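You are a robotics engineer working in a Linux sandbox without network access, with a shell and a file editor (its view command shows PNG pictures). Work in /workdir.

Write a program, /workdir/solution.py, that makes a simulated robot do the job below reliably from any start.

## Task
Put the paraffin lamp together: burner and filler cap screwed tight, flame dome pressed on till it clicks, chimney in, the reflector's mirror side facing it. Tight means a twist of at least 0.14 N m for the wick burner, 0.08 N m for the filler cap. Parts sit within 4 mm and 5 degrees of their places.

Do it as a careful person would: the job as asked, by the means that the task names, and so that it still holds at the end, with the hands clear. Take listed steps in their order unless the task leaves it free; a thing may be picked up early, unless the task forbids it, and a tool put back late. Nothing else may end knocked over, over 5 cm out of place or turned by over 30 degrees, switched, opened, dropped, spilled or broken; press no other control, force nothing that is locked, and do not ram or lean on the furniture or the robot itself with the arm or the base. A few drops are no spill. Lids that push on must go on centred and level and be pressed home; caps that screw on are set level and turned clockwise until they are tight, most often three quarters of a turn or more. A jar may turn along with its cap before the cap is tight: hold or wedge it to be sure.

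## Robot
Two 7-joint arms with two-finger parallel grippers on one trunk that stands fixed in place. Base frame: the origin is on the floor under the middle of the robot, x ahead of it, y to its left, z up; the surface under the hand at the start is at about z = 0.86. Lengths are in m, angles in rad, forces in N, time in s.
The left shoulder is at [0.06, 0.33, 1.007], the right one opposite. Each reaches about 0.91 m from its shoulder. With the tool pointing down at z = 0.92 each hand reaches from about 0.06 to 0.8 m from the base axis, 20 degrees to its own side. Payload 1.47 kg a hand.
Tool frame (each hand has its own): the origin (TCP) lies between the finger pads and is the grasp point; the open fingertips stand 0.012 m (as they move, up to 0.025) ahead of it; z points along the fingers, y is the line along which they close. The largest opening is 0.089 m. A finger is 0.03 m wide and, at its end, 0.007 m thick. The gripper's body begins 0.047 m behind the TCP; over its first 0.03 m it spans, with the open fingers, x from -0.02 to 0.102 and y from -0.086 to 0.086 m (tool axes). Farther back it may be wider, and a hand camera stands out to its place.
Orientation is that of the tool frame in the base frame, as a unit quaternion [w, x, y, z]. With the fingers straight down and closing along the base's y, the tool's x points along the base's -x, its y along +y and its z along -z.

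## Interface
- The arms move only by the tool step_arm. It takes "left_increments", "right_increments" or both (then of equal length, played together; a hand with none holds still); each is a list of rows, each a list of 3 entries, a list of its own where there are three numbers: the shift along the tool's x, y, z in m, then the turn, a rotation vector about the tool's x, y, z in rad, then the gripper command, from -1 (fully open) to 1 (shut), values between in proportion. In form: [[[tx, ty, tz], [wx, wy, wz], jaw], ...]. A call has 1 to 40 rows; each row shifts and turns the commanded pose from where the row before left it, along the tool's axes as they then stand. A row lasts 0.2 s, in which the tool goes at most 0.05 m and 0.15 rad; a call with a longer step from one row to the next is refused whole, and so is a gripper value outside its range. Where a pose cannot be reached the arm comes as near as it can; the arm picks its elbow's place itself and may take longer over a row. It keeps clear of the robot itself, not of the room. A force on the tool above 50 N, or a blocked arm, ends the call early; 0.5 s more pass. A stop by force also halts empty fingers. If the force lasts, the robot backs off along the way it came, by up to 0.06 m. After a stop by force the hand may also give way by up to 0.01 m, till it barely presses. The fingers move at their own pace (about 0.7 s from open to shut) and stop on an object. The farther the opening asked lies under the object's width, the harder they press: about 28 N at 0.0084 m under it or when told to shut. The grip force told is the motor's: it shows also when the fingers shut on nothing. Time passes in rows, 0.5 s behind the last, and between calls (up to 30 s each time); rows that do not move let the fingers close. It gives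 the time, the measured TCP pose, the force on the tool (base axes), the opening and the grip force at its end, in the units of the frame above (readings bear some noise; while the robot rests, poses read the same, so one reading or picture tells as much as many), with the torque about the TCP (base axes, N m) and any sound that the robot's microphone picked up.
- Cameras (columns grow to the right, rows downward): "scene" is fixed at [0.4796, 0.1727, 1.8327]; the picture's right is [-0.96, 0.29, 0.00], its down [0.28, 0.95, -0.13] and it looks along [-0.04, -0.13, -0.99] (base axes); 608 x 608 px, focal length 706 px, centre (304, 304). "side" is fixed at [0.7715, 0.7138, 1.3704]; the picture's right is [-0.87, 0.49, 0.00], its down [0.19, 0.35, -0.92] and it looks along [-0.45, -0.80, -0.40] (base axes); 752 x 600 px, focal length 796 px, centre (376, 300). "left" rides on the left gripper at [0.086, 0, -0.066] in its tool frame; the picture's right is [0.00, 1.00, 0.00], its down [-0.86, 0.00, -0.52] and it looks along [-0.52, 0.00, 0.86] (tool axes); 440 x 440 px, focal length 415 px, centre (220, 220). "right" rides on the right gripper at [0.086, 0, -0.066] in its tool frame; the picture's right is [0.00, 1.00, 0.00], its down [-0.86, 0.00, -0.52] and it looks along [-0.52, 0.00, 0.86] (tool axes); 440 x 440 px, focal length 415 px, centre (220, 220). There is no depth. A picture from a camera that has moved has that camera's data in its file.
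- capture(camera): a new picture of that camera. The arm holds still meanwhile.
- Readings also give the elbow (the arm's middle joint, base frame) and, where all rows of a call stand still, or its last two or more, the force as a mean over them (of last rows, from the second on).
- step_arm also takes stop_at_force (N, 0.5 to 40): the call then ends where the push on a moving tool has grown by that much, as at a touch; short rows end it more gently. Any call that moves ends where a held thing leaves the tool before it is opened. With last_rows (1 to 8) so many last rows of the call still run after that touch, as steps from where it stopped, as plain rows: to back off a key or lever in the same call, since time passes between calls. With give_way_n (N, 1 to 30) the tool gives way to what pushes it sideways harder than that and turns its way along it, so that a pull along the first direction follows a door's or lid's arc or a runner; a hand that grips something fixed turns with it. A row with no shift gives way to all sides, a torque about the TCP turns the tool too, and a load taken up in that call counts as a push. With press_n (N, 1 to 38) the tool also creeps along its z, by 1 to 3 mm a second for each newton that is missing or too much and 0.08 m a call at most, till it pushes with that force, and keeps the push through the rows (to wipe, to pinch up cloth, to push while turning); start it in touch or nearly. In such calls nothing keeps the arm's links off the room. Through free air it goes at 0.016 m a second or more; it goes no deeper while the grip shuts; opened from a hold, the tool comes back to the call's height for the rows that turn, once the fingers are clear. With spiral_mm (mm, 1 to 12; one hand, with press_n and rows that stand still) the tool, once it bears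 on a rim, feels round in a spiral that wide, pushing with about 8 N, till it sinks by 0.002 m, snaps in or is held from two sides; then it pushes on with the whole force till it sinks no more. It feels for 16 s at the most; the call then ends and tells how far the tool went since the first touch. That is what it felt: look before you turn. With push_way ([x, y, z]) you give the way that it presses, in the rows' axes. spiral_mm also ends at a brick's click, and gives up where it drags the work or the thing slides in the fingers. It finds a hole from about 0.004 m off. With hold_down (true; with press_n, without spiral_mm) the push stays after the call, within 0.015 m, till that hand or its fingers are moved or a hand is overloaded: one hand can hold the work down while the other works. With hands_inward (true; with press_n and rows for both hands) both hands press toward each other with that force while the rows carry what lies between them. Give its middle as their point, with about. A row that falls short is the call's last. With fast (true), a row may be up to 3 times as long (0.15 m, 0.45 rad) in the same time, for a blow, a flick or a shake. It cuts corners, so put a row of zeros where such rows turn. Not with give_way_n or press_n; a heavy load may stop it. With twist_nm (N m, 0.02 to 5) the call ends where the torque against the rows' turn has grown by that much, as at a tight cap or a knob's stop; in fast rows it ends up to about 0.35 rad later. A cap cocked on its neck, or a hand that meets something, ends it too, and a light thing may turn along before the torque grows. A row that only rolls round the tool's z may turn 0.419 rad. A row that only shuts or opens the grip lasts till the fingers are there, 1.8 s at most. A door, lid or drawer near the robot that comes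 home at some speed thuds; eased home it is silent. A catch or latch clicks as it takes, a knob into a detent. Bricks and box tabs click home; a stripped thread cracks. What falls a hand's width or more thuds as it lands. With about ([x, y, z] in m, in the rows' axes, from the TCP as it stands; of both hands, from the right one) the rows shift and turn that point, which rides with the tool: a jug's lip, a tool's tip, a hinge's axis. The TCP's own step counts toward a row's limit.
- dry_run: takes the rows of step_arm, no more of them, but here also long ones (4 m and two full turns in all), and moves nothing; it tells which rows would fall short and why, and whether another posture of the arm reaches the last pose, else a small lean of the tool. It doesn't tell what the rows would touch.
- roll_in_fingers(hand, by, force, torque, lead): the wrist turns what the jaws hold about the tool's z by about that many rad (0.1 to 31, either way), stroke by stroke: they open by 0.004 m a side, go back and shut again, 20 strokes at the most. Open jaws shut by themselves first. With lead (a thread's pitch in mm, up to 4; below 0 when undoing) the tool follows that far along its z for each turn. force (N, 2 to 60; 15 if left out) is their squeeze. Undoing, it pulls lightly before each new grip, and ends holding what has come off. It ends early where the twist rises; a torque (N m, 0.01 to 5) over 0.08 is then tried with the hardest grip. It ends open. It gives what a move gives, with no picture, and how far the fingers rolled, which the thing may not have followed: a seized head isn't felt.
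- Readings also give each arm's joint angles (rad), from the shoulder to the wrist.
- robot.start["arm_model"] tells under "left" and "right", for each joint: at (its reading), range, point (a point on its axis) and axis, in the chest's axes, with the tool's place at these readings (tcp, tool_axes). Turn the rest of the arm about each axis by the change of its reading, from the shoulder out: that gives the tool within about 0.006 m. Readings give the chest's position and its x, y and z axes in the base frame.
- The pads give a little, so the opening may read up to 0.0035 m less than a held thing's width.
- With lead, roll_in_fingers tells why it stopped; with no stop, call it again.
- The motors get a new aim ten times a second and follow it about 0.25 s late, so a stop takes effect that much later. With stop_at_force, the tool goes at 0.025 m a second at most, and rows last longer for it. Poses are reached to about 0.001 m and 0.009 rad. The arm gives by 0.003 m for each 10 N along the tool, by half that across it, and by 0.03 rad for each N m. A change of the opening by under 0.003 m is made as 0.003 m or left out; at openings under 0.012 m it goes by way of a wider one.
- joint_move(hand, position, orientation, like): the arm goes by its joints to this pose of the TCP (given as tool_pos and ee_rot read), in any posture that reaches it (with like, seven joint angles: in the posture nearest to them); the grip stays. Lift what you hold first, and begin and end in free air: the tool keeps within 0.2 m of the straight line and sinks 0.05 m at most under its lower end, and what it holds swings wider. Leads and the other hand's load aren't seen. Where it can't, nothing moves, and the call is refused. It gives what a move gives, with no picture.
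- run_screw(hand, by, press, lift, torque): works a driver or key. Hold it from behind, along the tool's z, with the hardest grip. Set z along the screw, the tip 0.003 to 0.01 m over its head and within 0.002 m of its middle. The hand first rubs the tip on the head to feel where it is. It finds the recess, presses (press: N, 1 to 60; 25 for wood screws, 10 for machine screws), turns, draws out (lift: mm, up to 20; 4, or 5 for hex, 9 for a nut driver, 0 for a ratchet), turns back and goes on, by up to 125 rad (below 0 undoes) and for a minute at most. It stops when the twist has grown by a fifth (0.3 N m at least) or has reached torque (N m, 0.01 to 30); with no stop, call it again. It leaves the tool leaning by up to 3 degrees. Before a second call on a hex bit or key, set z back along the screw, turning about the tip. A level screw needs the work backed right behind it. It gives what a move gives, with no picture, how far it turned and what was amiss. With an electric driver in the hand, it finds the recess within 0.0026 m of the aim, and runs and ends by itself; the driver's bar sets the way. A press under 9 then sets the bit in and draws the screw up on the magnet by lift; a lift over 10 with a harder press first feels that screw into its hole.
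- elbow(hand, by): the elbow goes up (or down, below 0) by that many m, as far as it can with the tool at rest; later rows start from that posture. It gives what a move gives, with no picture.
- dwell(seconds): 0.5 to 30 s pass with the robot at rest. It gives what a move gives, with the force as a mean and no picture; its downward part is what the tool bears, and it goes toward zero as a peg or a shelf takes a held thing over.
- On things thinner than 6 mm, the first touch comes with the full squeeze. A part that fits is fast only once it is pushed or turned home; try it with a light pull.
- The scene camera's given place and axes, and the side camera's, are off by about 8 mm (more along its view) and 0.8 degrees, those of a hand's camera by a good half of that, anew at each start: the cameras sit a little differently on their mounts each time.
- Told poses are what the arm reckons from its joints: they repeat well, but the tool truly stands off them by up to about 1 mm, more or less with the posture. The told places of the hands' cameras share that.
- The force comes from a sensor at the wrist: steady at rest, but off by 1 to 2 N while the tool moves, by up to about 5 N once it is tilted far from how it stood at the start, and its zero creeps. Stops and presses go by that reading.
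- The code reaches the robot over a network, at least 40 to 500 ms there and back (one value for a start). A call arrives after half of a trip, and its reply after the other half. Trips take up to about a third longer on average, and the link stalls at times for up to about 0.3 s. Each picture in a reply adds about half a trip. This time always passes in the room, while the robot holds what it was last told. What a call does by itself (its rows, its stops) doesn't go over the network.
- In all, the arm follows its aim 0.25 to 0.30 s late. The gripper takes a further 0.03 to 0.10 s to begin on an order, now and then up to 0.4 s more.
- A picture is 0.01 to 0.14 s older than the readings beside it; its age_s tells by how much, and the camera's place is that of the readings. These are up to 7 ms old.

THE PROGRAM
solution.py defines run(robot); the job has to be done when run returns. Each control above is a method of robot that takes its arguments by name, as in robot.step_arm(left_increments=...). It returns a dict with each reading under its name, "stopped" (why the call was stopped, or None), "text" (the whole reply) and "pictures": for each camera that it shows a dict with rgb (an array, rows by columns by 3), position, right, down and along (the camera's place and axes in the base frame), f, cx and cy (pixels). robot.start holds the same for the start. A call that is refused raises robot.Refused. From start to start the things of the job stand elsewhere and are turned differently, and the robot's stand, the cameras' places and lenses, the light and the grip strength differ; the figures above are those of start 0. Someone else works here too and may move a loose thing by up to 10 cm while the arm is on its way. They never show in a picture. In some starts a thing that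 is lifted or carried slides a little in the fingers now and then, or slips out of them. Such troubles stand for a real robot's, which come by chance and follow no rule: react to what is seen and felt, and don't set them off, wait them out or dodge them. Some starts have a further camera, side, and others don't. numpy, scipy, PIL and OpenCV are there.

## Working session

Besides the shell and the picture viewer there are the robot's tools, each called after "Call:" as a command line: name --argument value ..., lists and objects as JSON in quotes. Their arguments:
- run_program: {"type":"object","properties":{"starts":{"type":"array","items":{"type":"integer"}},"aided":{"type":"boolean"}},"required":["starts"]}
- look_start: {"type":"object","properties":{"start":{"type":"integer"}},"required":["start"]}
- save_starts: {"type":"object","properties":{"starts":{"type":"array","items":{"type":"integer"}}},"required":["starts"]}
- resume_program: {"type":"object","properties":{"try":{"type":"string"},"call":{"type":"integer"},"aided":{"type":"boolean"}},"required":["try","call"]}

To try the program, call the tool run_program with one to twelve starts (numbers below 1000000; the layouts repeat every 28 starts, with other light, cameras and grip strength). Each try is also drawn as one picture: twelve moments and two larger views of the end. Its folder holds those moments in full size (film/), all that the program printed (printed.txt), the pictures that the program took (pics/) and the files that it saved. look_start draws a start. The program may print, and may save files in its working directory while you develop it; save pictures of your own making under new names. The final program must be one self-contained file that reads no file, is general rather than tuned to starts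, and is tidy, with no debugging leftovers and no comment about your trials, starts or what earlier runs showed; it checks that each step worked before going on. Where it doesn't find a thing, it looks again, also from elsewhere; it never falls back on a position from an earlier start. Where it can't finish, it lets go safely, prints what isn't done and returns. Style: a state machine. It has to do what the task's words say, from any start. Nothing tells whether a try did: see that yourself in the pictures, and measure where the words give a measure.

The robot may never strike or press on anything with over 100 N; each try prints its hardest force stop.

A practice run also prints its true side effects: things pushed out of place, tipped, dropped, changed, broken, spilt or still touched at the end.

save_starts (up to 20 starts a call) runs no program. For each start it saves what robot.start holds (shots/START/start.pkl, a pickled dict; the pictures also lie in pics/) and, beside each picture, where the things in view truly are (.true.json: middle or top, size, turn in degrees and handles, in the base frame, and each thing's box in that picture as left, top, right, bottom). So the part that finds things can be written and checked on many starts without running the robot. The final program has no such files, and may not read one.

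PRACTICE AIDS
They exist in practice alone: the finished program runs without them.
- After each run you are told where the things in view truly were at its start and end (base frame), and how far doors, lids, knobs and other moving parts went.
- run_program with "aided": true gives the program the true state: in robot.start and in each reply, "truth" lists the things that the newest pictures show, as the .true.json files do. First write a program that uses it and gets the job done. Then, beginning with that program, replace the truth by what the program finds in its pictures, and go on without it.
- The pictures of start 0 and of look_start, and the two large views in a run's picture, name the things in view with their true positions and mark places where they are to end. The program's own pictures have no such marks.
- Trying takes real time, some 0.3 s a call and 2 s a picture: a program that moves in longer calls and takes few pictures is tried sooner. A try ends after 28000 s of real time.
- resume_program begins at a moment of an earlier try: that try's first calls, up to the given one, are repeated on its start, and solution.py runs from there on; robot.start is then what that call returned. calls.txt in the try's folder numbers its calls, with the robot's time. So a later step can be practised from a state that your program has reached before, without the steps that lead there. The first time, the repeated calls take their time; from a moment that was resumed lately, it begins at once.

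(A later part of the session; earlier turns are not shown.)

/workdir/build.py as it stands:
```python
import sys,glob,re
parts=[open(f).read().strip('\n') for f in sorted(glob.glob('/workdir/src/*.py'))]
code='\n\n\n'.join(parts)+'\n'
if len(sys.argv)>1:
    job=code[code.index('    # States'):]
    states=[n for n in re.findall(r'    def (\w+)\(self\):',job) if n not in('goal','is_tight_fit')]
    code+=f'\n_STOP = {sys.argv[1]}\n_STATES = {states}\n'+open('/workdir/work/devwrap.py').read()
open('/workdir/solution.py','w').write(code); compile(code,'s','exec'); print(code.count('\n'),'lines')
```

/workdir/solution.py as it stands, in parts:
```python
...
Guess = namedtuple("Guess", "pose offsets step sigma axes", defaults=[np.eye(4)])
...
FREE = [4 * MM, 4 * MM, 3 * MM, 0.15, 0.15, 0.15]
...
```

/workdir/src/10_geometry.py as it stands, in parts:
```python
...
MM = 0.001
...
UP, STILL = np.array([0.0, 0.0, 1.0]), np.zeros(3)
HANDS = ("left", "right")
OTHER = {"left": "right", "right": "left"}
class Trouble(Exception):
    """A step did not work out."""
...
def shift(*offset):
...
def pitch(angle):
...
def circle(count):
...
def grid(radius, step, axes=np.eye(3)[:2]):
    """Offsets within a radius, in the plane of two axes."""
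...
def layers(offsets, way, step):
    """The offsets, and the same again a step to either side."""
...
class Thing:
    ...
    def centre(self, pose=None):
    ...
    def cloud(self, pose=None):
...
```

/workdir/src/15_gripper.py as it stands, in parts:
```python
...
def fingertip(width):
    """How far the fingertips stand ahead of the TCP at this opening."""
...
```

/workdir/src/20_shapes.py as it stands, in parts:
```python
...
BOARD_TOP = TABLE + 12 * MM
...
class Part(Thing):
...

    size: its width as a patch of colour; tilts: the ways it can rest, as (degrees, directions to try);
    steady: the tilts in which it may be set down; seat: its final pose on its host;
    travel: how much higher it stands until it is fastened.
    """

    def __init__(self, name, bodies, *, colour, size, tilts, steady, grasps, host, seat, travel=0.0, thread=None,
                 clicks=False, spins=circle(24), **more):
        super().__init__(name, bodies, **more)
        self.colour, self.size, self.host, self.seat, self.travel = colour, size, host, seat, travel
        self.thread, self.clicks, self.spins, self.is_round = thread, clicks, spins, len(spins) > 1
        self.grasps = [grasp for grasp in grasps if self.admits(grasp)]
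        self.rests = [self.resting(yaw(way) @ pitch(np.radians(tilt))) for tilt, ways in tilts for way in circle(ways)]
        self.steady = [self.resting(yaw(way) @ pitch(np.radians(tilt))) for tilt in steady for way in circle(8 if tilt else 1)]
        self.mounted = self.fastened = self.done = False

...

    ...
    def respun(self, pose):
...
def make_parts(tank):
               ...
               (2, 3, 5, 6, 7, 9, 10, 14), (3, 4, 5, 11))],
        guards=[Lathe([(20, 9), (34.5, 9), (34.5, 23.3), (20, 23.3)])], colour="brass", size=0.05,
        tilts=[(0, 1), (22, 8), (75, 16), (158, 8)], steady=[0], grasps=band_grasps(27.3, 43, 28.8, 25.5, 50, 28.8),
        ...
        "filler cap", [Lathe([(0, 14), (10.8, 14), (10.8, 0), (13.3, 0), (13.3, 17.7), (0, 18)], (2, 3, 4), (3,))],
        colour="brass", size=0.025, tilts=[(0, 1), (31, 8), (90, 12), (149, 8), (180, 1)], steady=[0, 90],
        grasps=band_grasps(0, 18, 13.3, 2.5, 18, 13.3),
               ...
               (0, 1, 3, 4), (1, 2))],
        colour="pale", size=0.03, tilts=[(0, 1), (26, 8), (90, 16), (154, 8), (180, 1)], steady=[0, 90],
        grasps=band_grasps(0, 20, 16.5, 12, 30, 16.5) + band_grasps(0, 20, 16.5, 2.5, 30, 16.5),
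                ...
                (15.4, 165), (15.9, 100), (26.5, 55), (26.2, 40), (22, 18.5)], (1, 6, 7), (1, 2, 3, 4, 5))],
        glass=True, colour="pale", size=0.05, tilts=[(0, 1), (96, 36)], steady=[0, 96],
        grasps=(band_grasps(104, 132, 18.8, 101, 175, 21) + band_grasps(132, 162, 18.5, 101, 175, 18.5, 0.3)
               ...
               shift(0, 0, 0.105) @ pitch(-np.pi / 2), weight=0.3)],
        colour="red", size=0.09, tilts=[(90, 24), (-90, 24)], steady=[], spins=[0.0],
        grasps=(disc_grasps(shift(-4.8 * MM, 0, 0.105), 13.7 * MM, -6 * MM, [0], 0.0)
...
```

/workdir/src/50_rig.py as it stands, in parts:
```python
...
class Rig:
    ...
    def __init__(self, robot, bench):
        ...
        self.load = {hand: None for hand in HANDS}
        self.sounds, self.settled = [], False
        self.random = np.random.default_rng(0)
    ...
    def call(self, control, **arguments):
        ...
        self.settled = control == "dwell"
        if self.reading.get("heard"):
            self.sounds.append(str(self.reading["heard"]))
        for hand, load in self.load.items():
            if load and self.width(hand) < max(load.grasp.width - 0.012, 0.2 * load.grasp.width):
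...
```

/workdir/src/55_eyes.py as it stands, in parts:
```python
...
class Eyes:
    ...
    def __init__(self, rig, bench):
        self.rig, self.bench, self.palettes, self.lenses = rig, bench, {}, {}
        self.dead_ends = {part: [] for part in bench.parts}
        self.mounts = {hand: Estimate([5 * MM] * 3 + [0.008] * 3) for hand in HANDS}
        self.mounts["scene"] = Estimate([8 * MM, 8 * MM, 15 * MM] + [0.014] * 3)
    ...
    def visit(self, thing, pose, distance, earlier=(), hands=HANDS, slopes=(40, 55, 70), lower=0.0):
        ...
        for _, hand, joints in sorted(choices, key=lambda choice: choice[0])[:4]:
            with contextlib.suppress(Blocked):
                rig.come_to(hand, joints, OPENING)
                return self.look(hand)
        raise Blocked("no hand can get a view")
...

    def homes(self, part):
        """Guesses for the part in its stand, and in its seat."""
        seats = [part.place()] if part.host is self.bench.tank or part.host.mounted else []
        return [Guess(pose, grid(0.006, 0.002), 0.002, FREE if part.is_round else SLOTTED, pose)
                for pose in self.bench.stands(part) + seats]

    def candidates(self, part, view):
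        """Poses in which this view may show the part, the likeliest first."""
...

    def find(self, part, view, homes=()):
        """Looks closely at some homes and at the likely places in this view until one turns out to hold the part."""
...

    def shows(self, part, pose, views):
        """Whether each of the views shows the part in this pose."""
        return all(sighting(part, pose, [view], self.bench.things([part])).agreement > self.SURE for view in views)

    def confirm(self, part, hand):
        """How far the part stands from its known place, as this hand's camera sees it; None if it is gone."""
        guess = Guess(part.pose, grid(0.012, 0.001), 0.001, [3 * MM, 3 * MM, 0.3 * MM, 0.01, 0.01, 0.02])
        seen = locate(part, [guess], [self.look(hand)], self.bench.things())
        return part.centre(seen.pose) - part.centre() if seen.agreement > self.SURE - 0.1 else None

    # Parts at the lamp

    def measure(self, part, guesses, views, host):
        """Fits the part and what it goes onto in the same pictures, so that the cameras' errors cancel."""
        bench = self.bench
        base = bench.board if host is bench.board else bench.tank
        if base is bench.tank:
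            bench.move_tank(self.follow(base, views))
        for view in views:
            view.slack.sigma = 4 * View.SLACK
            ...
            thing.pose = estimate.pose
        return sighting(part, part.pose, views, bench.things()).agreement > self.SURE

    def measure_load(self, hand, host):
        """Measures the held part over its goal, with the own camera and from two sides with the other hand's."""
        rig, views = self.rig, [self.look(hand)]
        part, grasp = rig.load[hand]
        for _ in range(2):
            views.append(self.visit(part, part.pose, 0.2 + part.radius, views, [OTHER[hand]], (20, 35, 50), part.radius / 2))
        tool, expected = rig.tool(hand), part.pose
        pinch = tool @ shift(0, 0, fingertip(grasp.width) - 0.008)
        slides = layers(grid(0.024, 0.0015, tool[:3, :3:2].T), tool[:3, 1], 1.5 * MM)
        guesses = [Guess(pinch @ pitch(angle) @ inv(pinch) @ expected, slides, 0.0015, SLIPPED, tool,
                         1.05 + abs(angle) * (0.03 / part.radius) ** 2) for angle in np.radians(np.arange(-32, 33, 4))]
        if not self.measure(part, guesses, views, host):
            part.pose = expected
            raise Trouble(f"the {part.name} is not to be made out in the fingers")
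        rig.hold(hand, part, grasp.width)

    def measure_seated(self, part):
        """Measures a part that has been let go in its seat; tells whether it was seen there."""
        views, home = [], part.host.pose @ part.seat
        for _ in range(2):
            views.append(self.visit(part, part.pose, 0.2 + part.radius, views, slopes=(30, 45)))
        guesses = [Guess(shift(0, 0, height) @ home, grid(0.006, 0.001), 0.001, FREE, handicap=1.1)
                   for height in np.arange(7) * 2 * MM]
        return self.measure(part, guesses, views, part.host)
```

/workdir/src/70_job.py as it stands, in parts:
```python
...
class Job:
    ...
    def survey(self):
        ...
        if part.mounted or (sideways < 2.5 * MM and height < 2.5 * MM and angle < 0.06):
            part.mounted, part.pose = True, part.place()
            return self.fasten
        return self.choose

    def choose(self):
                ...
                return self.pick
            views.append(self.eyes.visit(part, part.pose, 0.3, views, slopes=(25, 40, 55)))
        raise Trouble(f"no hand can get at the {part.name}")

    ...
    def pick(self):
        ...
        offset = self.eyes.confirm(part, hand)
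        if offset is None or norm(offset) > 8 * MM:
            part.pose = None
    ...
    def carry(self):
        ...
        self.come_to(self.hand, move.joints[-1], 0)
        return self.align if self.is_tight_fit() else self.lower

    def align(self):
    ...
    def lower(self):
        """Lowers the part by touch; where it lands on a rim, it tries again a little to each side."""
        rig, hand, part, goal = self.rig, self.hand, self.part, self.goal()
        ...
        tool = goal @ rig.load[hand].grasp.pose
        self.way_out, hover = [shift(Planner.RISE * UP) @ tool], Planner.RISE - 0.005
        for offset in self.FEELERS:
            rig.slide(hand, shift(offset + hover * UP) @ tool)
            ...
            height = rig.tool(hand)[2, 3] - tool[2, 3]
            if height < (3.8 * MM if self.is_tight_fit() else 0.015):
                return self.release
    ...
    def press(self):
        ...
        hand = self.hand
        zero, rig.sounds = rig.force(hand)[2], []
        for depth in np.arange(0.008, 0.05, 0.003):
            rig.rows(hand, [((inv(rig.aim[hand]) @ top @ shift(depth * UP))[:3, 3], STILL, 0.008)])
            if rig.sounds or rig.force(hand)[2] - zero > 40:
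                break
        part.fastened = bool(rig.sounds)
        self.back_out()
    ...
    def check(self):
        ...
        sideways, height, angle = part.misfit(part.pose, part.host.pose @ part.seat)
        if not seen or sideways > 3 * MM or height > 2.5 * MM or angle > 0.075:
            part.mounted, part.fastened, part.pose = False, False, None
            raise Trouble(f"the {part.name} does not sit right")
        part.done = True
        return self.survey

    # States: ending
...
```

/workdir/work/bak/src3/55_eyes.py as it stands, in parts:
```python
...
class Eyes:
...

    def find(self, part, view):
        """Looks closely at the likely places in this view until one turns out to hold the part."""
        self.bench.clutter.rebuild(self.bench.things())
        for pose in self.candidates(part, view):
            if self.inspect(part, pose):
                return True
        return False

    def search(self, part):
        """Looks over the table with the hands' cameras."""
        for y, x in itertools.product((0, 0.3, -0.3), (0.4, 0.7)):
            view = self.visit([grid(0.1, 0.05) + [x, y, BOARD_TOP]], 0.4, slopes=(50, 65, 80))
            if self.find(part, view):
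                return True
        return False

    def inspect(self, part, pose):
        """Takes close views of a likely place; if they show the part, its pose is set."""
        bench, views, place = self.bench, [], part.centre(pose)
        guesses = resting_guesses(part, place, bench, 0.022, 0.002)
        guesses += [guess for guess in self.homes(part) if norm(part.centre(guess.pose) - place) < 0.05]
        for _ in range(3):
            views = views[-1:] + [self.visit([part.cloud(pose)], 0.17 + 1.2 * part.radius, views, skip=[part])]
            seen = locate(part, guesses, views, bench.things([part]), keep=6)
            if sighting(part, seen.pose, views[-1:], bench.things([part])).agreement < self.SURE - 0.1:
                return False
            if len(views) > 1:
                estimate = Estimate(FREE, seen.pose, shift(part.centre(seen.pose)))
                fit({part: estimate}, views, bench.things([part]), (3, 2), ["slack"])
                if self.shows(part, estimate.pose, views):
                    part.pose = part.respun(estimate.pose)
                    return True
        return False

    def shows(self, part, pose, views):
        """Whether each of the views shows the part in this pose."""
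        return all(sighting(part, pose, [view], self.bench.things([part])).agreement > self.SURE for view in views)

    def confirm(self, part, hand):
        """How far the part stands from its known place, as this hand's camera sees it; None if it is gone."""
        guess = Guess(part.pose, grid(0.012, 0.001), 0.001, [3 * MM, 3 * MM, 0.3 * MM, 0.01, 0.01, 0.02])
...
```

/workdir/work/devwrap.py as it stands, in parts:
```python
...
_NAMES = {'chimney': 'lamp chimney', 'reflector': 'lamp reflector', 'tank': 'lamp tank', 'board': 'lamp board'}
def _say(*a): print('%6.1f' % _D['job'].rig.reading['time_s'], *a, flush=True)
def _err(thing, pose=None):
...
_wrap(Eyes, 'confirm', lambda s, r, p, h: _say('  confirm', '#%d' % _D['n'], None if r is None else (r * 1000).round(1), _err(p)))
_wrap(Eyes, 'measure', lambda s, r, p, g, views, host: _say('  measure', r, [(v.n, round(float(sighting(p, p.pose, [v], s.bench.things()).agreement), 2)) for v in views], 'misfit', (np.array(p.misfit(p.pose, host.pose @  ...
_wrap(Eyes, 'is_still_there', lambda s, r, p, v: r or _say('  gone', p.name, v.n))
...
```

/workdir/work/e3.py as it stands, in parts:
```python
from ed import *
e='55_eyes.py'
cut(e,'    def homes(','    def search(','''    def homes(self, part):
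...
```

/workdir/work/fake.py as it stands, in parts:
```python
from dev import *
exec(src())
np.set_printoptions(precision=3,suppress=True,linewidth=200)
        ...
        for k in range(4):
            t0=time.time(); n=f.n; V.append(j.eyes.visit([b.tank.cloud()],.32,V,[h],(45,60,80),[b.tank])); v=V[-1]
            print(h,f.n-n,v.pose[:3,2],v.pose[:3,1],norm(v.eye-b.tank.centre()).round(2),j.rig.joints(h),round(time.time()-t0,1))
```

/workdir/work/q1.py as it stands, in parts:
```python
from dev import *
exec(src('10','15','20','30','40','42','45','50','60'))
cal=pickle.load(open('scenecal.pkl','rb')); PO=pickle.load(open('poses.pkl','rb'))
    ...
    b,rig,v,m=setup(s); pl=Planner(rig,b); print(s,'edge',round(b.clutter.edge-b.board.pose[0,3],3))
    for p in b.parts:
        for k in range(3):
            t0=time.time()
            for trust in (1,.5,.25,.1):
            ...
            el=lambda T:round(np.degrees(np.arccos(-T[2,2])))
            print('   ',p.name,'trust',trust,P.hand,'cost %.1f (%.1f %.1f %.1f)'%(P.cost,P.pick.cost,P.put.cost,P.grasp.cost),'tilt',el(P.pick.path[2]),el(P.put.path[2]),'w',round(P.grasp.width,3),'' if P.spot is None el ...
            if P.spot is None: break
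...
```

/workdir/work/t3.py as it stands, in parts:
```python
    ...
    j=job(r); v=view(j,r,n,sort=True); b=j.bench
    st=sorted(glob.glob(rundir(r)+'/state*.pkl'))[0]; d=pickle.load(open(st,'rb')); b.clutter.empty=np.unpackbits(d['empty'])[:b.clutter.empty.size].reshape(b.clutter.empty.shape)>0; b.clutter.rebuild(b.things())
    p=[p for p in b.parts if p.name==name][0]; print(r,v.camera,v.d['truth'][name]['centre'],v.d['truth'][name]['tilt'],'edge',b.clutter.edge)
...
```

```bash
cd /workdir && for p in "wick burner" "filler cap" "flame dome" chimney reflector; do echo "== $p"; cat runs/01[345]*/printed.txt | grep "shows $p" | sed -E 's/.*(True|False) \[\([0-9]+, ([0-9.-]+)\), \([0-9]+, ([0-9.-]+)\).*err \[ *([-0-9.]+) +([-0-9.]+) +([-0-9.]+) *\].*/\1 \2 \3 \4 \5 \6/' | awk '{e=sqrt($4*$4+$5*$5+$6*$6); m=($2<$3)?$2:$3; printf "%.2f%s ", m, (e>8?"(e" int(e) ")":"")} END {print ""}' | tr ' ' '\n' | sort | tr '\n' ' '; echo; done; cat work/dev.py | head -40; cat work/ed.py
```

```text
== wick burner
 0.03(e297) 0.03(e297) 0.05(e224) 0.06(e343) 0.13(e814) 0.22(e799) 0.22(e799) 0.22(e809) 0.31(e809) 0.56 0.58 0.58 0.62 0.62 0.65 0.65 0.67 0.68 0.68 0.69 0.69 0.71 0.75 0.76 0.76 
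== filler cap
 0.37 0.38 0.44 0.51 0.52 0.52 0.54 0.54 0.58 0.58 0.59 0.59 0.60 0.60 0.62 0.62 0.63 0.65 0.67 0.68 0.70 0.70 0.71 
== flame dome
 0.48 0.48 0.50 0.51 0.53 0.55 0.56 0.59 0.60 0.61 0.61 0.61 0.62 0.64 0.67 0.73 0.81 
== chimney
 0.13(e522) 0.26 0.27(e217) 0.28 0.29 0.31 0.31 0.36 0.37 0.43 0.43 0.44 0.46 0.46 0.46 0.46 0.47 0.53 0.54 0.55 0.56 0.56 0.56 0.58 
== reflector
 0.10(e111) 0.25 0.27 0.31 0.31 0.31(e119) 0.32 0.32 0.34 0.35 0.35 0.35(e121) 0.36 0.37 0.38 0.39 0.40 0.40 0.43 0.43 0.44 0.44 0.47 0.56 0.56 0.60 0.60 0.60 0.64 0.65 0.65 0.66 0.67 
import sys,pickle,glob,time; sys.path.insert(0,'/workdir/tools')
from mont import *
def src(*pre):
    return ''.join(open(f).read()+'\n\n' for f in sorted(glob.glob('/workdir/src/*.py')) if not pre or f.split('/')[-1][:2] in pre)
def overlay(view,items,c=None,half=None,out=600,others=(),raw=False):
    G=sys.modules['__main__'].__dict__
    uv=[view.project(G['carry'](p,G['visible_edges'](t,p,view,others)[0])) for t,p in items]
    if c is None:
        a=view.project(G['carry'](items[0][1],items[0][0].points)); c=(a.min(0)+a.max(0))/2; half=half or np.ptp(a,axis=0).max()*0.6+5
    sc=out/2/half; A=np.array([[sc,0,-(c[0]-half)*sc],[0,sc,-(c[1]-half)*sc]],float)
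    im=cv2.warpAffine(view.rgb,A,(out,out),flags=cv2.INTER_CUBIC)
    if not raw:
        for u in np.vstack(uv)*sc+A[:,2]: cv2.circle(im,tuple(u.round().astype(int)),1,(0,255,255),-1)
    return im
def sub(f,a,b):
    s=open('/workdir/src/'+f).read(); assert s.count(a)==1,(f,a,s.count(a)); open('/workdir/src/'+f,'w').write(s.replace(a,b))
def cut(f,a,b,new):
    s=open('/workdir/src/'+f).read(); assert s.count(a)==1,(f,a,s.count(a)); i=s.index(a); k=s.index(b,i+1) if b else len(s); open('/workdir/src/'+f,'w').write(s[:i]+new+s[k:])
```

```bash
cd /workdir/work && cp -r ../src bak/src4 && cat > e1.py <<'EOF'
from ed import *
# parts
f='20_shapes.py'
sub(f,'''    size: its width as a patch of colour; tilts: the ways it can rest, as (degrees, directions to try);
    steady: the tilts in which it may be set down; seat: its final pose on its host;
    travel: how much higher it stands until it is fastened.
    """

    def __init__(self, name, bodies, *, colour, size, tilts, steady, grasps, host, seat, travel=0.0, thread=None,
                 clicks=False, spins=circle(24), **more):
        super().__init__(name, bodies, **more)
        self.colour, self.size, self.host, self.seat, self.travel = colour, size, host, seat, travel
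        self.thread, self.clicks, self.spins, self.is_round = thread, clicks, spins, len(spins) > 1
''','''    size: its width as a patch of colour; sure: the share of its edges that a good picture shows;
    tilts: the ways it can rest, as (degrees, directions to try); steady: the tilts in which it may be set down;
    seat: its final pose on its host; travel: how much higher it stands until it is fastened.
    """

    def __init__(self, name, bodies, *, colour, size, sure, tilts, steady, grasps, host, seat, travel=0.0,
                 thread=None, clicks=False, spins=circle(24), **more):
        super().__init__(name, bodies, **more)
        self.colour, self.size, self.sure = colour, size, sure
        self.host, self.seat, self.travel, self.thread, self.clicks = host, seat, travel, thread, clicks
        self.spins, self.is_round = spins, len(spins) > 1
''')
sub(f,"self.mounted = self.fastened = self.done = False","self.offered = self.mounted = self.fastened = self.done = False")
sub(f,'colour="brass", size=0.05,','colour="brass", size=0.05, sure=0.47,')
sub(f,'colour="brass", size=0.025,','colour="brass", size=0.025, sure=0.4,')
sub(f,'colour="pale", size=0.03,','colour="pale", size=0.03, sure=0.42,')
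sub(f,'colour="pale", size=0.05,','colour="pale", size=0.05, sure=0.38,')
sub(f,'colour="red", size=0.09,','colour="red", size=0.09, sure=0.48,')
f='55_eyes.py'
sub(f,'''        self.dead_ends = {part: [] for part in bench.parts}
''','''        self.dead_ends, self.doubted = {part: [] for part in bench.parts}, STILL
''')
cut(f,'    def homes(self, part):','    def candidates','''    def homes(self, part):
        """Guesses for the part in its stand and, once it has been brought there, in its seat."""
        return [Guess(pose, grid(0.006, 0.002), 0.002, FREE if part.is_round else SLOTTED, pose)
                for pose in self.bench.stands(part) + ([part.place()] if part.offered else [])]

''')
cut(f,'    def find(self, part, view','    def shows','''    def find(self, part, view):
        """Looks closely at the part's homes and at the likely places in this view until one turns out to hold it."""
        self.bench.clutter.rebuild(self.bench.things())
        homes, dead_ends = [guess.pose for guess in self.homes(part)], self.dead_ends[part]
        fresh = (pose for pose in homes + self.candidates(part, view)
                 if all(norm(part.centre(pose) - place) > 0.025 for place in dead_ends))
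        for pose in itertools.islice(fresh, len(homes) + 3):
            with contextlib.suppress(Blocked):
                if self.inspect(part, pose):
                    dead_ends.clear()
                    return True
            dead_ends.append(part.centre(pose))
        return False

    def search(self, part):
        """Looks over the table with the hands' cameras."""
        for y, x in itertools.product((0, 0.3, -0.3), (0.4, 0.7)):
            with contextlib.suppress(Blocked):
                if self.find(part, self.visit(part, shift(x, y, BOARD_TOP), 0.4, slopes=(50, 65, 80))):
                    return True
        self.dead_ends[part].clear()
        return False

    def inspect(self, part, pose):
        """Takes close views of a likely place; if they show the part, its pose is set."""
        bench, views, place = self.bench, [], part.centre(pose)
        others, guesses = bench.things([part]), resting_guesses(part, place, bench, 0.022, 0.002)
        guesses += [guess for guess in self.homes(part) if norm(part.centre(guess.pose) - place) < 0.05]
        for _ in range(4):
            views.append(self.visit(part, pose, 0.17 + 1.2 * part.radius, views))
            seen = locate(part, guesses, views, others, keep=6)
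            if seen.agreement < part.sure / 2:
                return False
            if len(views) > 1:
                loose = Estimate(FREE, seen.pose, shift(part.centre(seen.pose)))
                estimate = seen.estimate if np.array_equal(seen.estimate.sigma, SLOTTED) else loose
                fit({part: estimate}, views, others, (3, 2), ["slack"])
                if self.shows(part, estimate.pose, views):
                    part.pose = part.respun(estimate.pose)
                    return True
        return False

''')
cut(f,'    def shows(self','    # Parts at the lamp','''    def shows(self, part, pose, views):
        """Whether the last of the views and another one both show the part in this pose."""
        clear = [sighting(part, pose, [view], self.bench.things([part])).agreement > part.sure - 0.07 for view in views]
        return clear[-1] and any(clear[:-1])

    def confirm(self, part, hand):
        """How far the part stands from its known place, as this hand's camera sees it; None if it is gone.

        A place at which the part was found again after such a doubt is not doubted twice.
        """
        guess = Guess(part.pose, grid(0.012, 0.001), 0.001, [3 * MM, 3 * MM, 0.3 * MM, 0.01, 0.01, 0.02])
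        seen = locate(part, [guess], [self.look(hand)], self.bench.things())
        offset = part.centre(seen.pose) - part.centre()
        if seen.agreement > 0.7 * part.sure and norm(offset) < 8 * MM:
            return offset
        doubted, self.doubted = self.doubted, part.centre()
        return STILL if norm(doubted - self.doubted) < 4 * MM else None

''')
cut(f,'''        return sighting(part, part.pose, views, bench.things()).agreement > self.SURE
''',None,'''        return sighting(part, part.pose, views, bench.things()).agreement

    def gauge(self, part, guesses, views, host, **outlook):
        """Adds views until the part is measured beyond doubt; the more there are, the fewer edges need to show."""
        expected = part.pose
        for count in range(4):
            views.append(self.visit(part, expected, 0.2 + part.radius, views, **outlook))
            if count and self.measure(part, guesses, views, host) > part.sure - 0.05 * (count - 1):
                return True
            part.pose = expected
        return False

    def measure_load(self, hand, host):
        """Measures the held part over its goal, with the own camera and from several sides with the other hand's."""
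        rig, views = self.rig, [self.look(hand)]
        (part, grasp), tool = rig.load[hand], rig.tool(hand)
        pinch = tool @ shift(0, 0, fingertip(grasp.width) - 0.008)
        slides = layers(grid(0.024, 0.0015, tool[:3, :3:2].T), tool[:3, 1], 1.5 * MM)
        guesses = [Guess(pinch @ pitch(angle) @ inv(pinch) @ part.pose, slides, 0.0015, SLIPPED, tool,
                         1.05 + abs(angle) * (0.03 / part.radius) ** 2) for angle in np.radians(np.arange(-32, 33, 4))]
        if not self.gauge(part, guesses, views, host, hands=[OTHER[hand]], slopes=(20, 35, 50), lower=part.radius / 2):
            raise Trouble(f"the {part.name} is not to be made out in the fingers")
        rig.hold(hand, part, grasp.width)

    def measure_seated(self, part):
        """Measures a part that has been let go in its seat; tells whether it was seen there."""
        home = part.host.pose @ part.seat
        guesses = [Guess(shift(0, 0, height) @ home, grid(0.006, 0.001), 0.001, FREE, handicap=1.1)
                   for height in np.arange(7) * 2 * MM]
        return self.gauge(part, guesses, [], part.host, slopes=(30, 45))
''')
f='70_job.py'
sub(f,'''            views.append(self.eyes.visit(part, part.pose, 0.3, views, slopes=(25, 40, 55)))
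''','''            with contextlib.suppress(Blocked):
                views.append(self.eyes.visit(part, part.pose, 0.3, views, slopes=(25, 40, 55)))
''')
sub(f,"if offset is None or norm(offset) > 8 * MM:","if offset is None:")
sub(f,'''        return self.align if self.is_tight_fit() else self.lower
''','''        self.part.offered |= self.spot is None
        return self.align if self.is_tight_fit() else self.lower
''')
sub(f,'''            if height < (3.8 * MM if''','''            if self.is_tight_fit() and height < -(2 + self.tries) * MM:
                break
            if height < (3.8 * MM if''')
sub(f,'''"""Lowers the part by touch; where it lands on a rim, it tries again a little to each side."""''',
'''"""Lowers the part by touch. On a rim it tries again a little to each side; too deep, it has missed."""''')
sub(f,'''        if not seen or sideways > 3 * MM or height > 2.5 * MM or angle > 0.075:
            part.mounted, part.fastened, part.pose = False, False, None
            raise Trouble(f"the {part.name} does not sit right")
        part.done = True
        return self.survey
''','''        if seen and sideways < 3.5 * MM and height < 3 * MM and angle < 0.085:
            part.done = True
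            return self.survey
        part.mounted, part.fastened = part.fastened, False
        part.pose = part.place() if part.mounted else None
        raise Trouble(f"the {part.name} does not sit right")
''')
EOF
python e1.py && cd .. && python build.py
```

```text
1868 lines
```

```bash
cd /workdir && cat runs/01[345]*/printed.txt | grep -o "heard: .*" | sort | uniq -c; cat work/st1.py; cat work/t5.py; ls runs/015_start9* | head -30
```

```text
    171 heard: None
     11 heard: snap
      1 heard: thud
import sys,glob,re
for d in sorted(glob.glob('/workdir/runs/%s_start*'%sys.argv[1]),key=lambda s:int(s.split('start')[-1])):
    st=None; first=False
    for l in open(d+'/printed.txt'):
        m=re.match(r'\s*[\d.]+ ([A-Z_]+) (.*) #',l)
        if m:
            st,part=m.groups()
            if st=='PICK': first=True
        if ' plan ' in l: plan=re.sub(r".*plan \(|'|tool tilt|lean|array",'',l).strip()[:34]
        if st=='ALIGN' and 'measure' in l:
            a=re.findall(r'\(\d+, ([\d.-]+)\)',l); mis=re.search(r'misfit (\[.*?\])',l).group(1); e=re.search(r'err (\[.*?\]) tt (\S+)',l)
            print(d.split('start')[-1].rjust(2),part[-7:].ljust(7),'F' if first else ' ',' '.join(x[1:4] for x in a),'mis',re.sub(r'\s+',' ',mis).ljust(18),'err',re.sub(r'\s+',' ',e.group(1)).ljust(18),'tt',e.group(2).ljust(3),plan if first else ''); first=False
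from rp import *
import re
def sets(pat):
    for d in sorted(glob.glob('/workdir/runs/'+pat),key=lambda s:int(s.split('start')[-1])):
        r=d.split('/')[-1].replace('start',''); L=open(d+'/printed.txt').read().split('\n'); part=None
        for i,l in enumerate(L):
            m=re.search(r' ALIGN (.*) #',l)
            if m: part=m.group(1)
            elif re.search(r' [A-Z]{4,} .* #',l): part=None
            if ' measure ' in l and part: yield r,part,[int(x) for x in re.findall(r'\((\d+), ',l)]
NAMES = {'chimney': 'lamp chimney', 'reflector': 'lamp reflector'}
if __name__=='__main__':
  for r,name,ns in sets(sys.argv[1]):
    if not re.search(sys.argv[2],name): continue
    j=job(r); V=[view(j,r,n) for n in ns]; b=j.bench; part=[p for p in b.parts if p.name==name][0]; T=V[-1].d['truth'][NAMES.get(name,name)]
    hand=[h for h in HANDS if j.rig.load[h]][0]; grasp=j.rig.load[hand].grasp
    if name=='reflector' and abs(part.pose[0,3]-b.tank.pose[0,3]-0.081)<0.008: host=b.board
    else: host=part.host
    it=iter(V); j.eyes.look=lambda *a,**k: next(it); j.eyes.visit=lambda *a,**k: next(it)
    log=[]; _l=locate
    def locate(t,*a,**k):
        s=_l(t,*a,**k)
        if t is part: log.append('%.1f/%.2f@%.1f'%(s.evidence,s.agreement,np.degrees(np.arccos(s.pose[2,2]))))
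        return s
    t0=time.time()
    try: j.eyes.measure_load(hand,host); ok=''
    except Trouble: ok='FAIL'
    locate=_l
    print(r[4:].rjust(2),name[-7:].ljust(7),' '.join(log),'-> tilt %.1f'%np.degrees(np.arccos(part.pose[2,2])),'tt',T['tilt'],'err',((part.centre()-T['centre'])*1000).round(1),ok,'%.0fs'%(time.time()-t0),flush=True)
calls.pkl
calls.txt
film
film.png
pics
printed.txt
solution.py
state0101.pkl
state0198.pkl
state0224.pkl
state0254.pkl
state0364.pkl
state0419.pkl
state0438.pkl
state0480.pkl
state0496.pkl
state0649.pkl
state0669.pkl
state0693.pkl
state0847.pkl
state0879.pkl
state0904.pkl
views
```

```bash
cd /workdir/work && cat > t8.py <<'EOF'
import pickle,glob,sys
for d in sorted(glob.glob('/workdir/runs/%s/calls.pkl'%sys.argv[1])):
    L=pickle.load(open(d,'rb'))
    for i,(n,k,a,o) in enumerate(L):
        if o.get('heard') and 'snap' in str(o['heard']):
            h='left' if 'left_increments' in a else 'right'
            print(d.split('/')[-2],n,repr(o['heard']),[x[3][h+'_wrist_force'][2] for x in L[i-5:i+1]])
EOF
python t8.py '01[345]*'
```

```text
014_start6 284 'snap' [5.4, 9.1, 12.8, 17.0, 19.1, 22.3]
015_start0 337 'snap' [9.4, 13.6, 18.0, 22.2, 26.4, 28.4]
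015_start1 337 'snap' [7.3, 10.9, 14.7, 18.4, 21.6, 24.7]
015_start10 345 'snap' [10.2, 13.9, 17.7, 21.4, 24.6, 27.6]
015_start11 949 'snap' [0.8, 4.3, 8.2, 10.7, 14.9, 18.8]
015_start12 317 'snap' [12.3, 16.7, 21.4, 25.3, 28.3, 31.6]
015_start14 327 'snap' [7.4, 11.2, 15.1, 18.9, 21.3, 24.2]
015_start2 314 'snap' [3.6, 7.5, 11.1, 15.1, 18.6, 20.2]
015_start7 387 'snap' [12.5, 16.8, 20.9, 25.0, 28.1, 31.4]
015_start8 410 'snap' [0.7, 5.4, 9.6, 13.5, 15.9, 19.7]
015_start9 406 'snap' [8.6, 12.5, 16.4, 20.3, 22.6, 25.6]
```

```bash
cd /workdir/work && cat > e2.py <<'EOF'
from ed import *
f='50_rig.py'
sub(f,"self.sounds, self.settled = [], False","self.clicked = self.settled = False")
sub(f,'''        if self.reading.get("heard"):
            self.sounds.append(str(self.reading["heard"]))
''','''        self.clicked |= any(sound in str(self.reading.get("heard")) for sound in ("snap", "click"))
''')
f='70_job.py'
sub(f,"zero, rig.sounds = rig.force(hand)[2], []","zero = rig.force(hand)[2]")
sub(f,"if rig.sounds or rig.force","if rig.clicked or rig.force")
sub(f,"part.fastened = bool(rig.sounds)","part.fastened = rig.clicked")
sub(f,'''        self.way_out, hover = [shift(Planner.RISE * UP) @ tool], Planner.RISE - 0.005
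''','''        self.way_out, hover, rig.clicked = [shift(Planner.RISE * UP) @ tool], Planner.RISE - 0.005, False
''')
sub(f,"if self.is_tight_fit() and height < -(2 + self.tries) * MM:","if self.is_tight_fit() and height < -(2 + self.tries) * MM and not rig.clicked:")
sub(f,'''        part.mounted, part.pose = True, part.place()
        return self.fasten

    # States: fast''','''        part.mounted, part.fastened = True, part.clicks and rig.clicked
        part.pose = part.place()
        return self.fasten

    # States: fast''')
s=open('devwrap.py').read()
s=s.replace("def _say(*a): print('%6.1f' % _D['job'].rig.reading['time_s'], *a, flush=True)","_LOG = open('log.txt', 'w'); _print = print\ndef print(*a, **k):\n    _print(*a, file=_LOG, flush=True)\n    if str(a[0]).startswith(('Setback', 'Not done', 'The lamp', 'Traceback')): _print(*a, flush=True)\ndef _say(*a): print('%6.1f' % _D['job'].rig.reading['time_s'], *a, flush=True)")
s=s.replace("_say('  measure', r, [","_say('  measure', round(float(r), 2), [")
open('devwrap.py','w').write(s)
for t in ('st1.py','t5.py'):
    s=open(t).read().replace("open(d+'/printed.txt')","open((glob.glob(d+'/log.txt')+[d+'/printed.txt'])[0])"); open(t,'w').write(s)
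s=open('q1.py').read()
s=s.replace("exec(src('10','15','20','30','40','42','45','50','60'))","exec(src())")
s=s.replace("'cost %.1f (%.1f %.1f %.1f)'%(P.cost,P.pick.cost,P.put.cost,P.grasp.cost),'tilt',el(P.pick.path[2]),el(P.put.path[2])","'cost %.1f (%.1f %.1f)'%(P.cost,P.pick.cost,P.grasp.cost),'tilt',el(P.pick.path[2])")
s=s.replace("""    for p in b.parts:
        for k""","""    for p in b.parts:
        if len(sys.argv)>2 and not __import__('re').search(sys.argv[2],p.name): p.mounted=True; b.move_tank(b.tank.pose); continue
        for k""")
open('q1.py','w').write(s)
s=open('fake.py').read()
s=s.replace("j.eyes.visit([b.tank.cloud()],.32,V,[h],(45,60,80),[b.tank])","j.eyes.visit(b.tank,b.tank.pose,.32,V,[h],(45,60,80))")
open('fake.py','w').write(s)
EOF
python e2.py && export OMP_NUM_THREADS=1 && (python fake.py & python q1.py "[s for s in PO]" reflector | paste - - | cut -c1-150; wait)
```

```text
parked 3 0.03944993019104004
[ 0.556 -0.001  0.872] [0.581 0.    0.872] 1.2122371196746826
left 2 [ 0.    -0.707 -0.707] [ 0.    -0.707  0.707] 0.32 [-0.272  0.15  -0.046  1.49  -0.226  1.429 -1.865] 0.8
left 2 [ 0.653  0.271 -0.707] [0.653 0.271 0.707] 0.32 [-0.907  0.161  0.046  1.476  0.225  1.431  1.864] 0.7
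left 1 [-0.16   0.066 -0.985] [-0.91   0.377  0.174] 0.32 [-0.639  0.064  0.018  1.598  0.09   1.122 -0.253] 0.6
left 2 [ 0.271  0.653 -0.707] [-0.924  0.383 -0.   ] 0.42 [-0.953  0.68  -0.69   0.955  1.307  1.92  -0.685] 0.3
right 4 [-0.     0.707 -0.707] [-0.     0.707  0.707] 0.32 [0.265 0.154 0.046 1.489 0.225 1.427 1.857] 0.8
right 2 [ 0.653 -0.271 -0.707] [ 0.653 -0.271  0.707] 0.32 [ 0.906  0.146 -0.046  1.5   -0.225  1.422 -1.864] 0.7
right 1 [-0.16  -0.066 -0.985] [-0.91  -0.377  0.174] 0.32 [ 0.64   0.07  -0.018  1.594 -0.09   1.12   0.253] 0.6
right 2 [-0.5    0.5   -0.707] [-0.707 -0.707 -0.   ] 0.42 [-0.228  0.615  0.199  0.975  0.801  1.677 -0.571] 0.3
0 edge -0.362	    reflector trust 1 right cost 3.5 (0.8 2.2) tilt 60 w 0.007  0.3 s
1 edge -0.362	    reflector trust 0.5 left cost 1.2 (0.4 0.2) tilt 45 w 0.014  0.4 s
2 edge -0.362	    reflector trust 1 right cost 2.2 (1.3 0.2) tilt 60 w 0.014  0.3 s
4 edge -0.362	    reflector trust 1 right cost 3.2 (0.8 2.2) tilt 60 w 0.007  0.3 s
5 edge -0.362	    reflector trust 1 right cost 3.7 (1.0 2.2) tilt 60 w 0.007  0.3 s
6 edge -0.362	    reflector trust 1 right cost 3.3 (0.8 2.2) tilt 60 w 0.007  0.3 s
7 edge -0.337	    reflector trust 1 right cost 3.3 (0.8 2.2) tilt 60 w 0.007  0.3 s
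8 edge -0.362	    reflector trust 1 right cost 3.6 (1.1 2.2) tilt 60 w 0.007  0.3 s
9 edge -0.327	    reflector trust 1 right cost 3.1 (0.6 2.2) tilt 60 w 0.007  0.3 s
10 edge -0.362	    reflector trust 1 right cost 3.2 (0.7 2.2) tilt 60 w 0.007  0.3 s
11 edge -0.327	    reflector trust 1 right cost 3.1 (0.7 2.2) tilt 60 w 0.007  0.3 s
12 edge -0.362	    reflector trust 1 right cost 3.1 (0.6 2.2) tilt 60 w 0.007  0.3 s
13 edge -0.362	    reflector trust 1 right cost 3.3 (0.8 2.2) tilt 60 w 0.007  0.3 s
14 edge -0.362	    reflector trust 0.5 left cost 1.3 (0.5 0.2) tilt 45 w 0.014  0.6 s
15 edge -0.302	    reflector trust 1 right cost 3.3 (0.7 2.2) tilt 60 w 0.007  0.3 s
16 edge -0.362	    reflector trust 1 right cost 1.9 (1.0 0.2) tilt 60 w 0.014  0.3 s
17 edge -0.362	    reflector trust 1 right cost 3.5 (1.0 2.2) tilt 60 w 0.007  0.3 s
18 edge -0.362	    reflector trust 1 right cost 3.1 (0.7 2.2) tilt 60 w 0.007  0.3 s
19 edge -0.362	    reflector trust 1 right cost 3.3 (0.8 2.2) tilt 60 w 0.007  0.3 s
20 edge -0.362	    reflector trust 0.5 left cost 1.3 (0.4 0.2) tilt 45 w 0.014  0.7 s
21 edge -0.342	    reflector trust 1 right cost 3.2 (0.7 2.2) tilt 60 w 0.007  0.3 s
22 edge -0.362	    reflector trust 1 right cost 3.4 (0.7 2.2) tilt 60 w 0.007  0.3 s
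23 edge -0.362	    reflector trust 0.5 left cost 1.1 (0.3 0.2) tilt 45 w 0.014  0.7 s
24 edge -0.302	    reflector trust 1 right cost 3.1 (0.6 2.2) tilt 60 w 0.007  0.3 s
25 edge -0.362	    reflector trust 1 right cost 3.2 (0.7 2.2) tilt 60 w 0.007  0.3 s
26 edge -0.362	    reflector trust 1 right cost 3.1 (0.7 2.2) tilt 60 w 0.007  0.3 s
27 edge -0.362	    reflector trust 1 right cost 3.4 (0.9 2.2) tilt 60 w 0.007  0.3 s
31 edge -0.362	    reflector trust 1 right cost 4.3 (0.8 2.2) tilt 60 w 0.007  0.3 s
```

```bash
cd /workdir/work && cat > t9.py <<'EOF'
from rp import *
for d in sorted(glob.glob('/workdir/runs/%s_start*'%sys.argv[1]),key=lambda s:int(s.split('start')[-1])):
    r=d.split('/')[-1].replace('start','')
    for f in sorted(glob.glob(d+'/state*.pkl')):
        s=pickle.load(open(f,'rb')); T=s['things']
        if T['chimney']['done'] and not T['reflector']['done'] and T['reflector']['pose'] is not None: break
    else: continue
    j=job(r); restore(j,s); b=j.bench; p=b.parts[-1]; pl=j.planner; p.pose=b.stands(p)[0]
    every=dict(enumerate(p.grasps)); nm=lambda g:'%s%d%s'%('D' if g.width>.01 else 's',np.degrees(np.arctan2(-g.pose[1,2],-g.pose[2,2])).round(),'+' if g.pose[0,1]>0 else '-')
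    print(r,len(every))
    for h in HANDS:
        A=pl.options(h,p,p.pose,every,PICK_GAP); B=pl.options(h,p,p.place(),every,DROP_GAP)
        print('  ',h,'pick',' '.join('%s:%.1f'%(nm(every[n]),A[n].cost) for n in sorted(A) if every[n].width>.01),'| put',' '.join('%s:%.1f'%(nm(every[n]),B[n].cost) for n in sorted(B) if every[n].width>.01))
    P=pl.plan(p); print('   ->',P and (P.hand,nm(P.grasp),round(P.cost,1)))
EOF
OMP_NUM_THREADS=1 python t9.py 015
```

```text
015_0 52
   left pick D60-:0.5 D45-:0.2 D30-:0.1 D30+:0.1 D15-:0.1 D15+:0.1 D0-:0.1 D0+:0.1 D-15-:0.2 D-15+:0.2 D-30-:0.2 D-30+:0.3 D-45-:0.7 D-45+:0.7 D-75-:2.3 D-75+:1.0 | put D90-:0.9 D90+:0.8 D75-:0.7 D75+:0.6 D60-:0.6 D60+:0.6 D45-:0.7 D45+:0.7
   right pick D-75-:2.2 D-75+:0.9 | put D-45-:0.6 D-45+:0.6 D-60-:0.6 D-60+:0.6
   -> ('left', 'D45-', np.float64(1.0))
015_1 52
   left pick D60-:0.5 D45-:0.2 D45+:0.9 D30-:0.3 D30+:0.3 D15-:0.6 D15+:0.6 | put D90-:1.0 D90+:0.9 D75-:0.8 D75+:0.7 D60-:0.7 D60+:0.7 D45-:0.7 D45+:0.7
   right pick D-75-:2.2 D-75+:0.9 | put D-45-:0.7 D-45+:0.7 D-60-:0.7 D-60+:0.7
   -> ('left', 'D45-', np.float64(1.1))
015_2 52
   left pick D60-:0.5 D45-:0.3 D45+:1.4 D30-:0.3 D30+:0.3 D15-:0.5 D15+:0.5 | put D90-:0.9 D90+:0.9 D75-:0.7 D75+:0.7 D60-:0.6 D60+:0.6 D45-:0.8 D45+:0.8
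   right pick D-60-:1.8 D-60+:1.2 D-75-:2.1 D-75+:0.9 | put D-45-:0.6 D-45+:0.6 D-60-:0.6 D-60+:0.6
   -> ('left', 'D45-', np.float64(1.2))
015_7 52
   left pick D60-:0.3 D45-:0.2 D45+:0.9 D30-:0.2 D30+:0.2 D15-:0.2 D15+:0.2 D0-:0.2 D0+:0.2 D-15-:0.2 D-15+:0.2 D-30-:0.3 D-30+:0.3 D-45-:0.8 D-45+:0.8 D-75-:2.2 D-75+:1.0 | put D90-:0.8 D90+:0.8 D75-:0.7 D75+:0.6 D60-:0.6 D60+:0.6 D45-:0.7 D45+:0.7
   right pick D-75-:2.2 D-75+:1.1 | put D-45-:0.7 D-45+:0.6 D-60-:0.6 D-60+:0.6
   -> ('left', 'D45-', np.float64(1.0))
015_8 52
   left pick D60-:0.4 D45-:0.2 D45+:0.2 D30-:0.2 D30+:0.2 D15-:0.2 D15+:0.2 D0-:0.2 D0+:0.2 D-15-:0.2 D-15+:0.2 D-30-:0.3 D-30+:0.3 D-45-:0.8 D-45+:0.8 D-75-:2.1 D-75+:1.0 | put D90-:0.9 D90+:0.8 D75-:0.8 D75+:0.7 D60-:0.6 D60+:0.6 D45-:0.7 D45+:0.7
   right pick D-75-:2.1 D-75+:1.0 | put D-45-:0.7 D-45+:0.7 D-60-:0.6 D-60+:0.6 D-75-:0.8 D-75+:0.8 D-90-:0.9 D-90+:1.0
   -> ('left', 'D45-', np.float64(1.0))
015_9 52
   left pick D60-:0.3 D45-:0.2 D45+:0.3 D30-:0.2 D30+:0.2 D15-:0.2 D15+:0.2 D0-:0.2 D0+:0.2 D-15-:0.4 D-15+:0.4 | put D90-:0.9 D90+:0.8 D75-:0.7 D75+:0.7 D60-:0.6 D60+:0.6 D45-:0.7 D45+:0.7
   right pick D-75-:1.3 D-75+:0.7 | put D-45-:0.6 D-45+:0.6 D-60-:0.6 D-60+:0.6
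   -> ('left', 'D45-', np.float64(1.0))
015_10 52
   left pick D60-:0.9 D45-:0.3 D30-:0.3 D30+:0.3 D15-:0.6 D15+:0.6 | put D90-:1.0 D90+:0.9 D75-:0.8 D75+:0.7 D60-:0.6 D60+:0.6 D45-:0.7 D45+:0.7
   right pick D-75-:1.9 D-75+:0.8 | put D-45-:0.7 D-45+:0.7 D-60-:0.6 D-60+:0.6
   -> ('left', 'D45-', np.float64(1.1))
015_11 52
   left pick D60-:0.5 D45-:0.2 D30-:0.1 D30+:0.2 D15-:0.1 D15+:0.1 D0-:0.1 D0+:0.2 D-15-:0.2 D-15+:0.2 D-30-:0.3 D-30+:0.3 D-45-:0.9 D-45+:0.9 | put D90-:1.0 D90+:0.9 D75-:0.8 D75+:0.7 D60-:0.6 D60+:0.6 D45-:0.7 D45+:0.7
   right pick D-30-:0.8 D-30+:0.8 D-75+:0.9 | put D-45-:0.6 D-45+:0.6 D-60-:0.6 D-60+:0.6 D-75-:0.7 D-75+:0.7 D-90-:0.9 D-90+:1.0
   -> ('left', 'D45-', np.float64(1.1))
015_12 52
   left pick D60-:0.4 D45-:0.2 D30-:0.1 D30+:0.1 D15-:0.1 D15+:0.1 D0-:0.1 D0+:0.1 D-15-:0.2 D-15+:0.2 D-30-:0.2 D-30+:0.3 D-45-:0.7 D-45+:0.7 D-75-:2.1 D-75+:1.0 | put D90-:1.0 D90+:0.9 D75-:0.7 D75+:0.7 D60-:0.6 D60+:0.6 D45-:0.6 D45+:0.6
   right pick D-75-:1.9 D-75+:0.9 | put D-45-:0.7 D-45+:0.7 D-60-:0.6 D-60+:0.6
   -> ('left', 'D45-', np.float64(1.0))
015_14 52
   left pick D60-:0.7 D60+:1.7 D45-:0.4 D45+:0.4 D30-:0.3 D30+:0.3 D15-:0.4 D15+:0.4 D0-:0.7 D0+:0.7 | put D90-:0.9 D90+:0.8 D75-:0.7 D75+:0.7 D60-:0.6 D60+:0.6 D45-:0.7 D45+:0.6
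   right pick D-75-:2.6 D-75+:1.5 | put D-45-:0.8 D-45+:0.8 D-60-:0.6 D-60+:0.6
   -> ('left', 'D45-', np.float64(1.2))
```

```bash
cd /workdir && python build.py "{}"
```

```text
1947 lines
```

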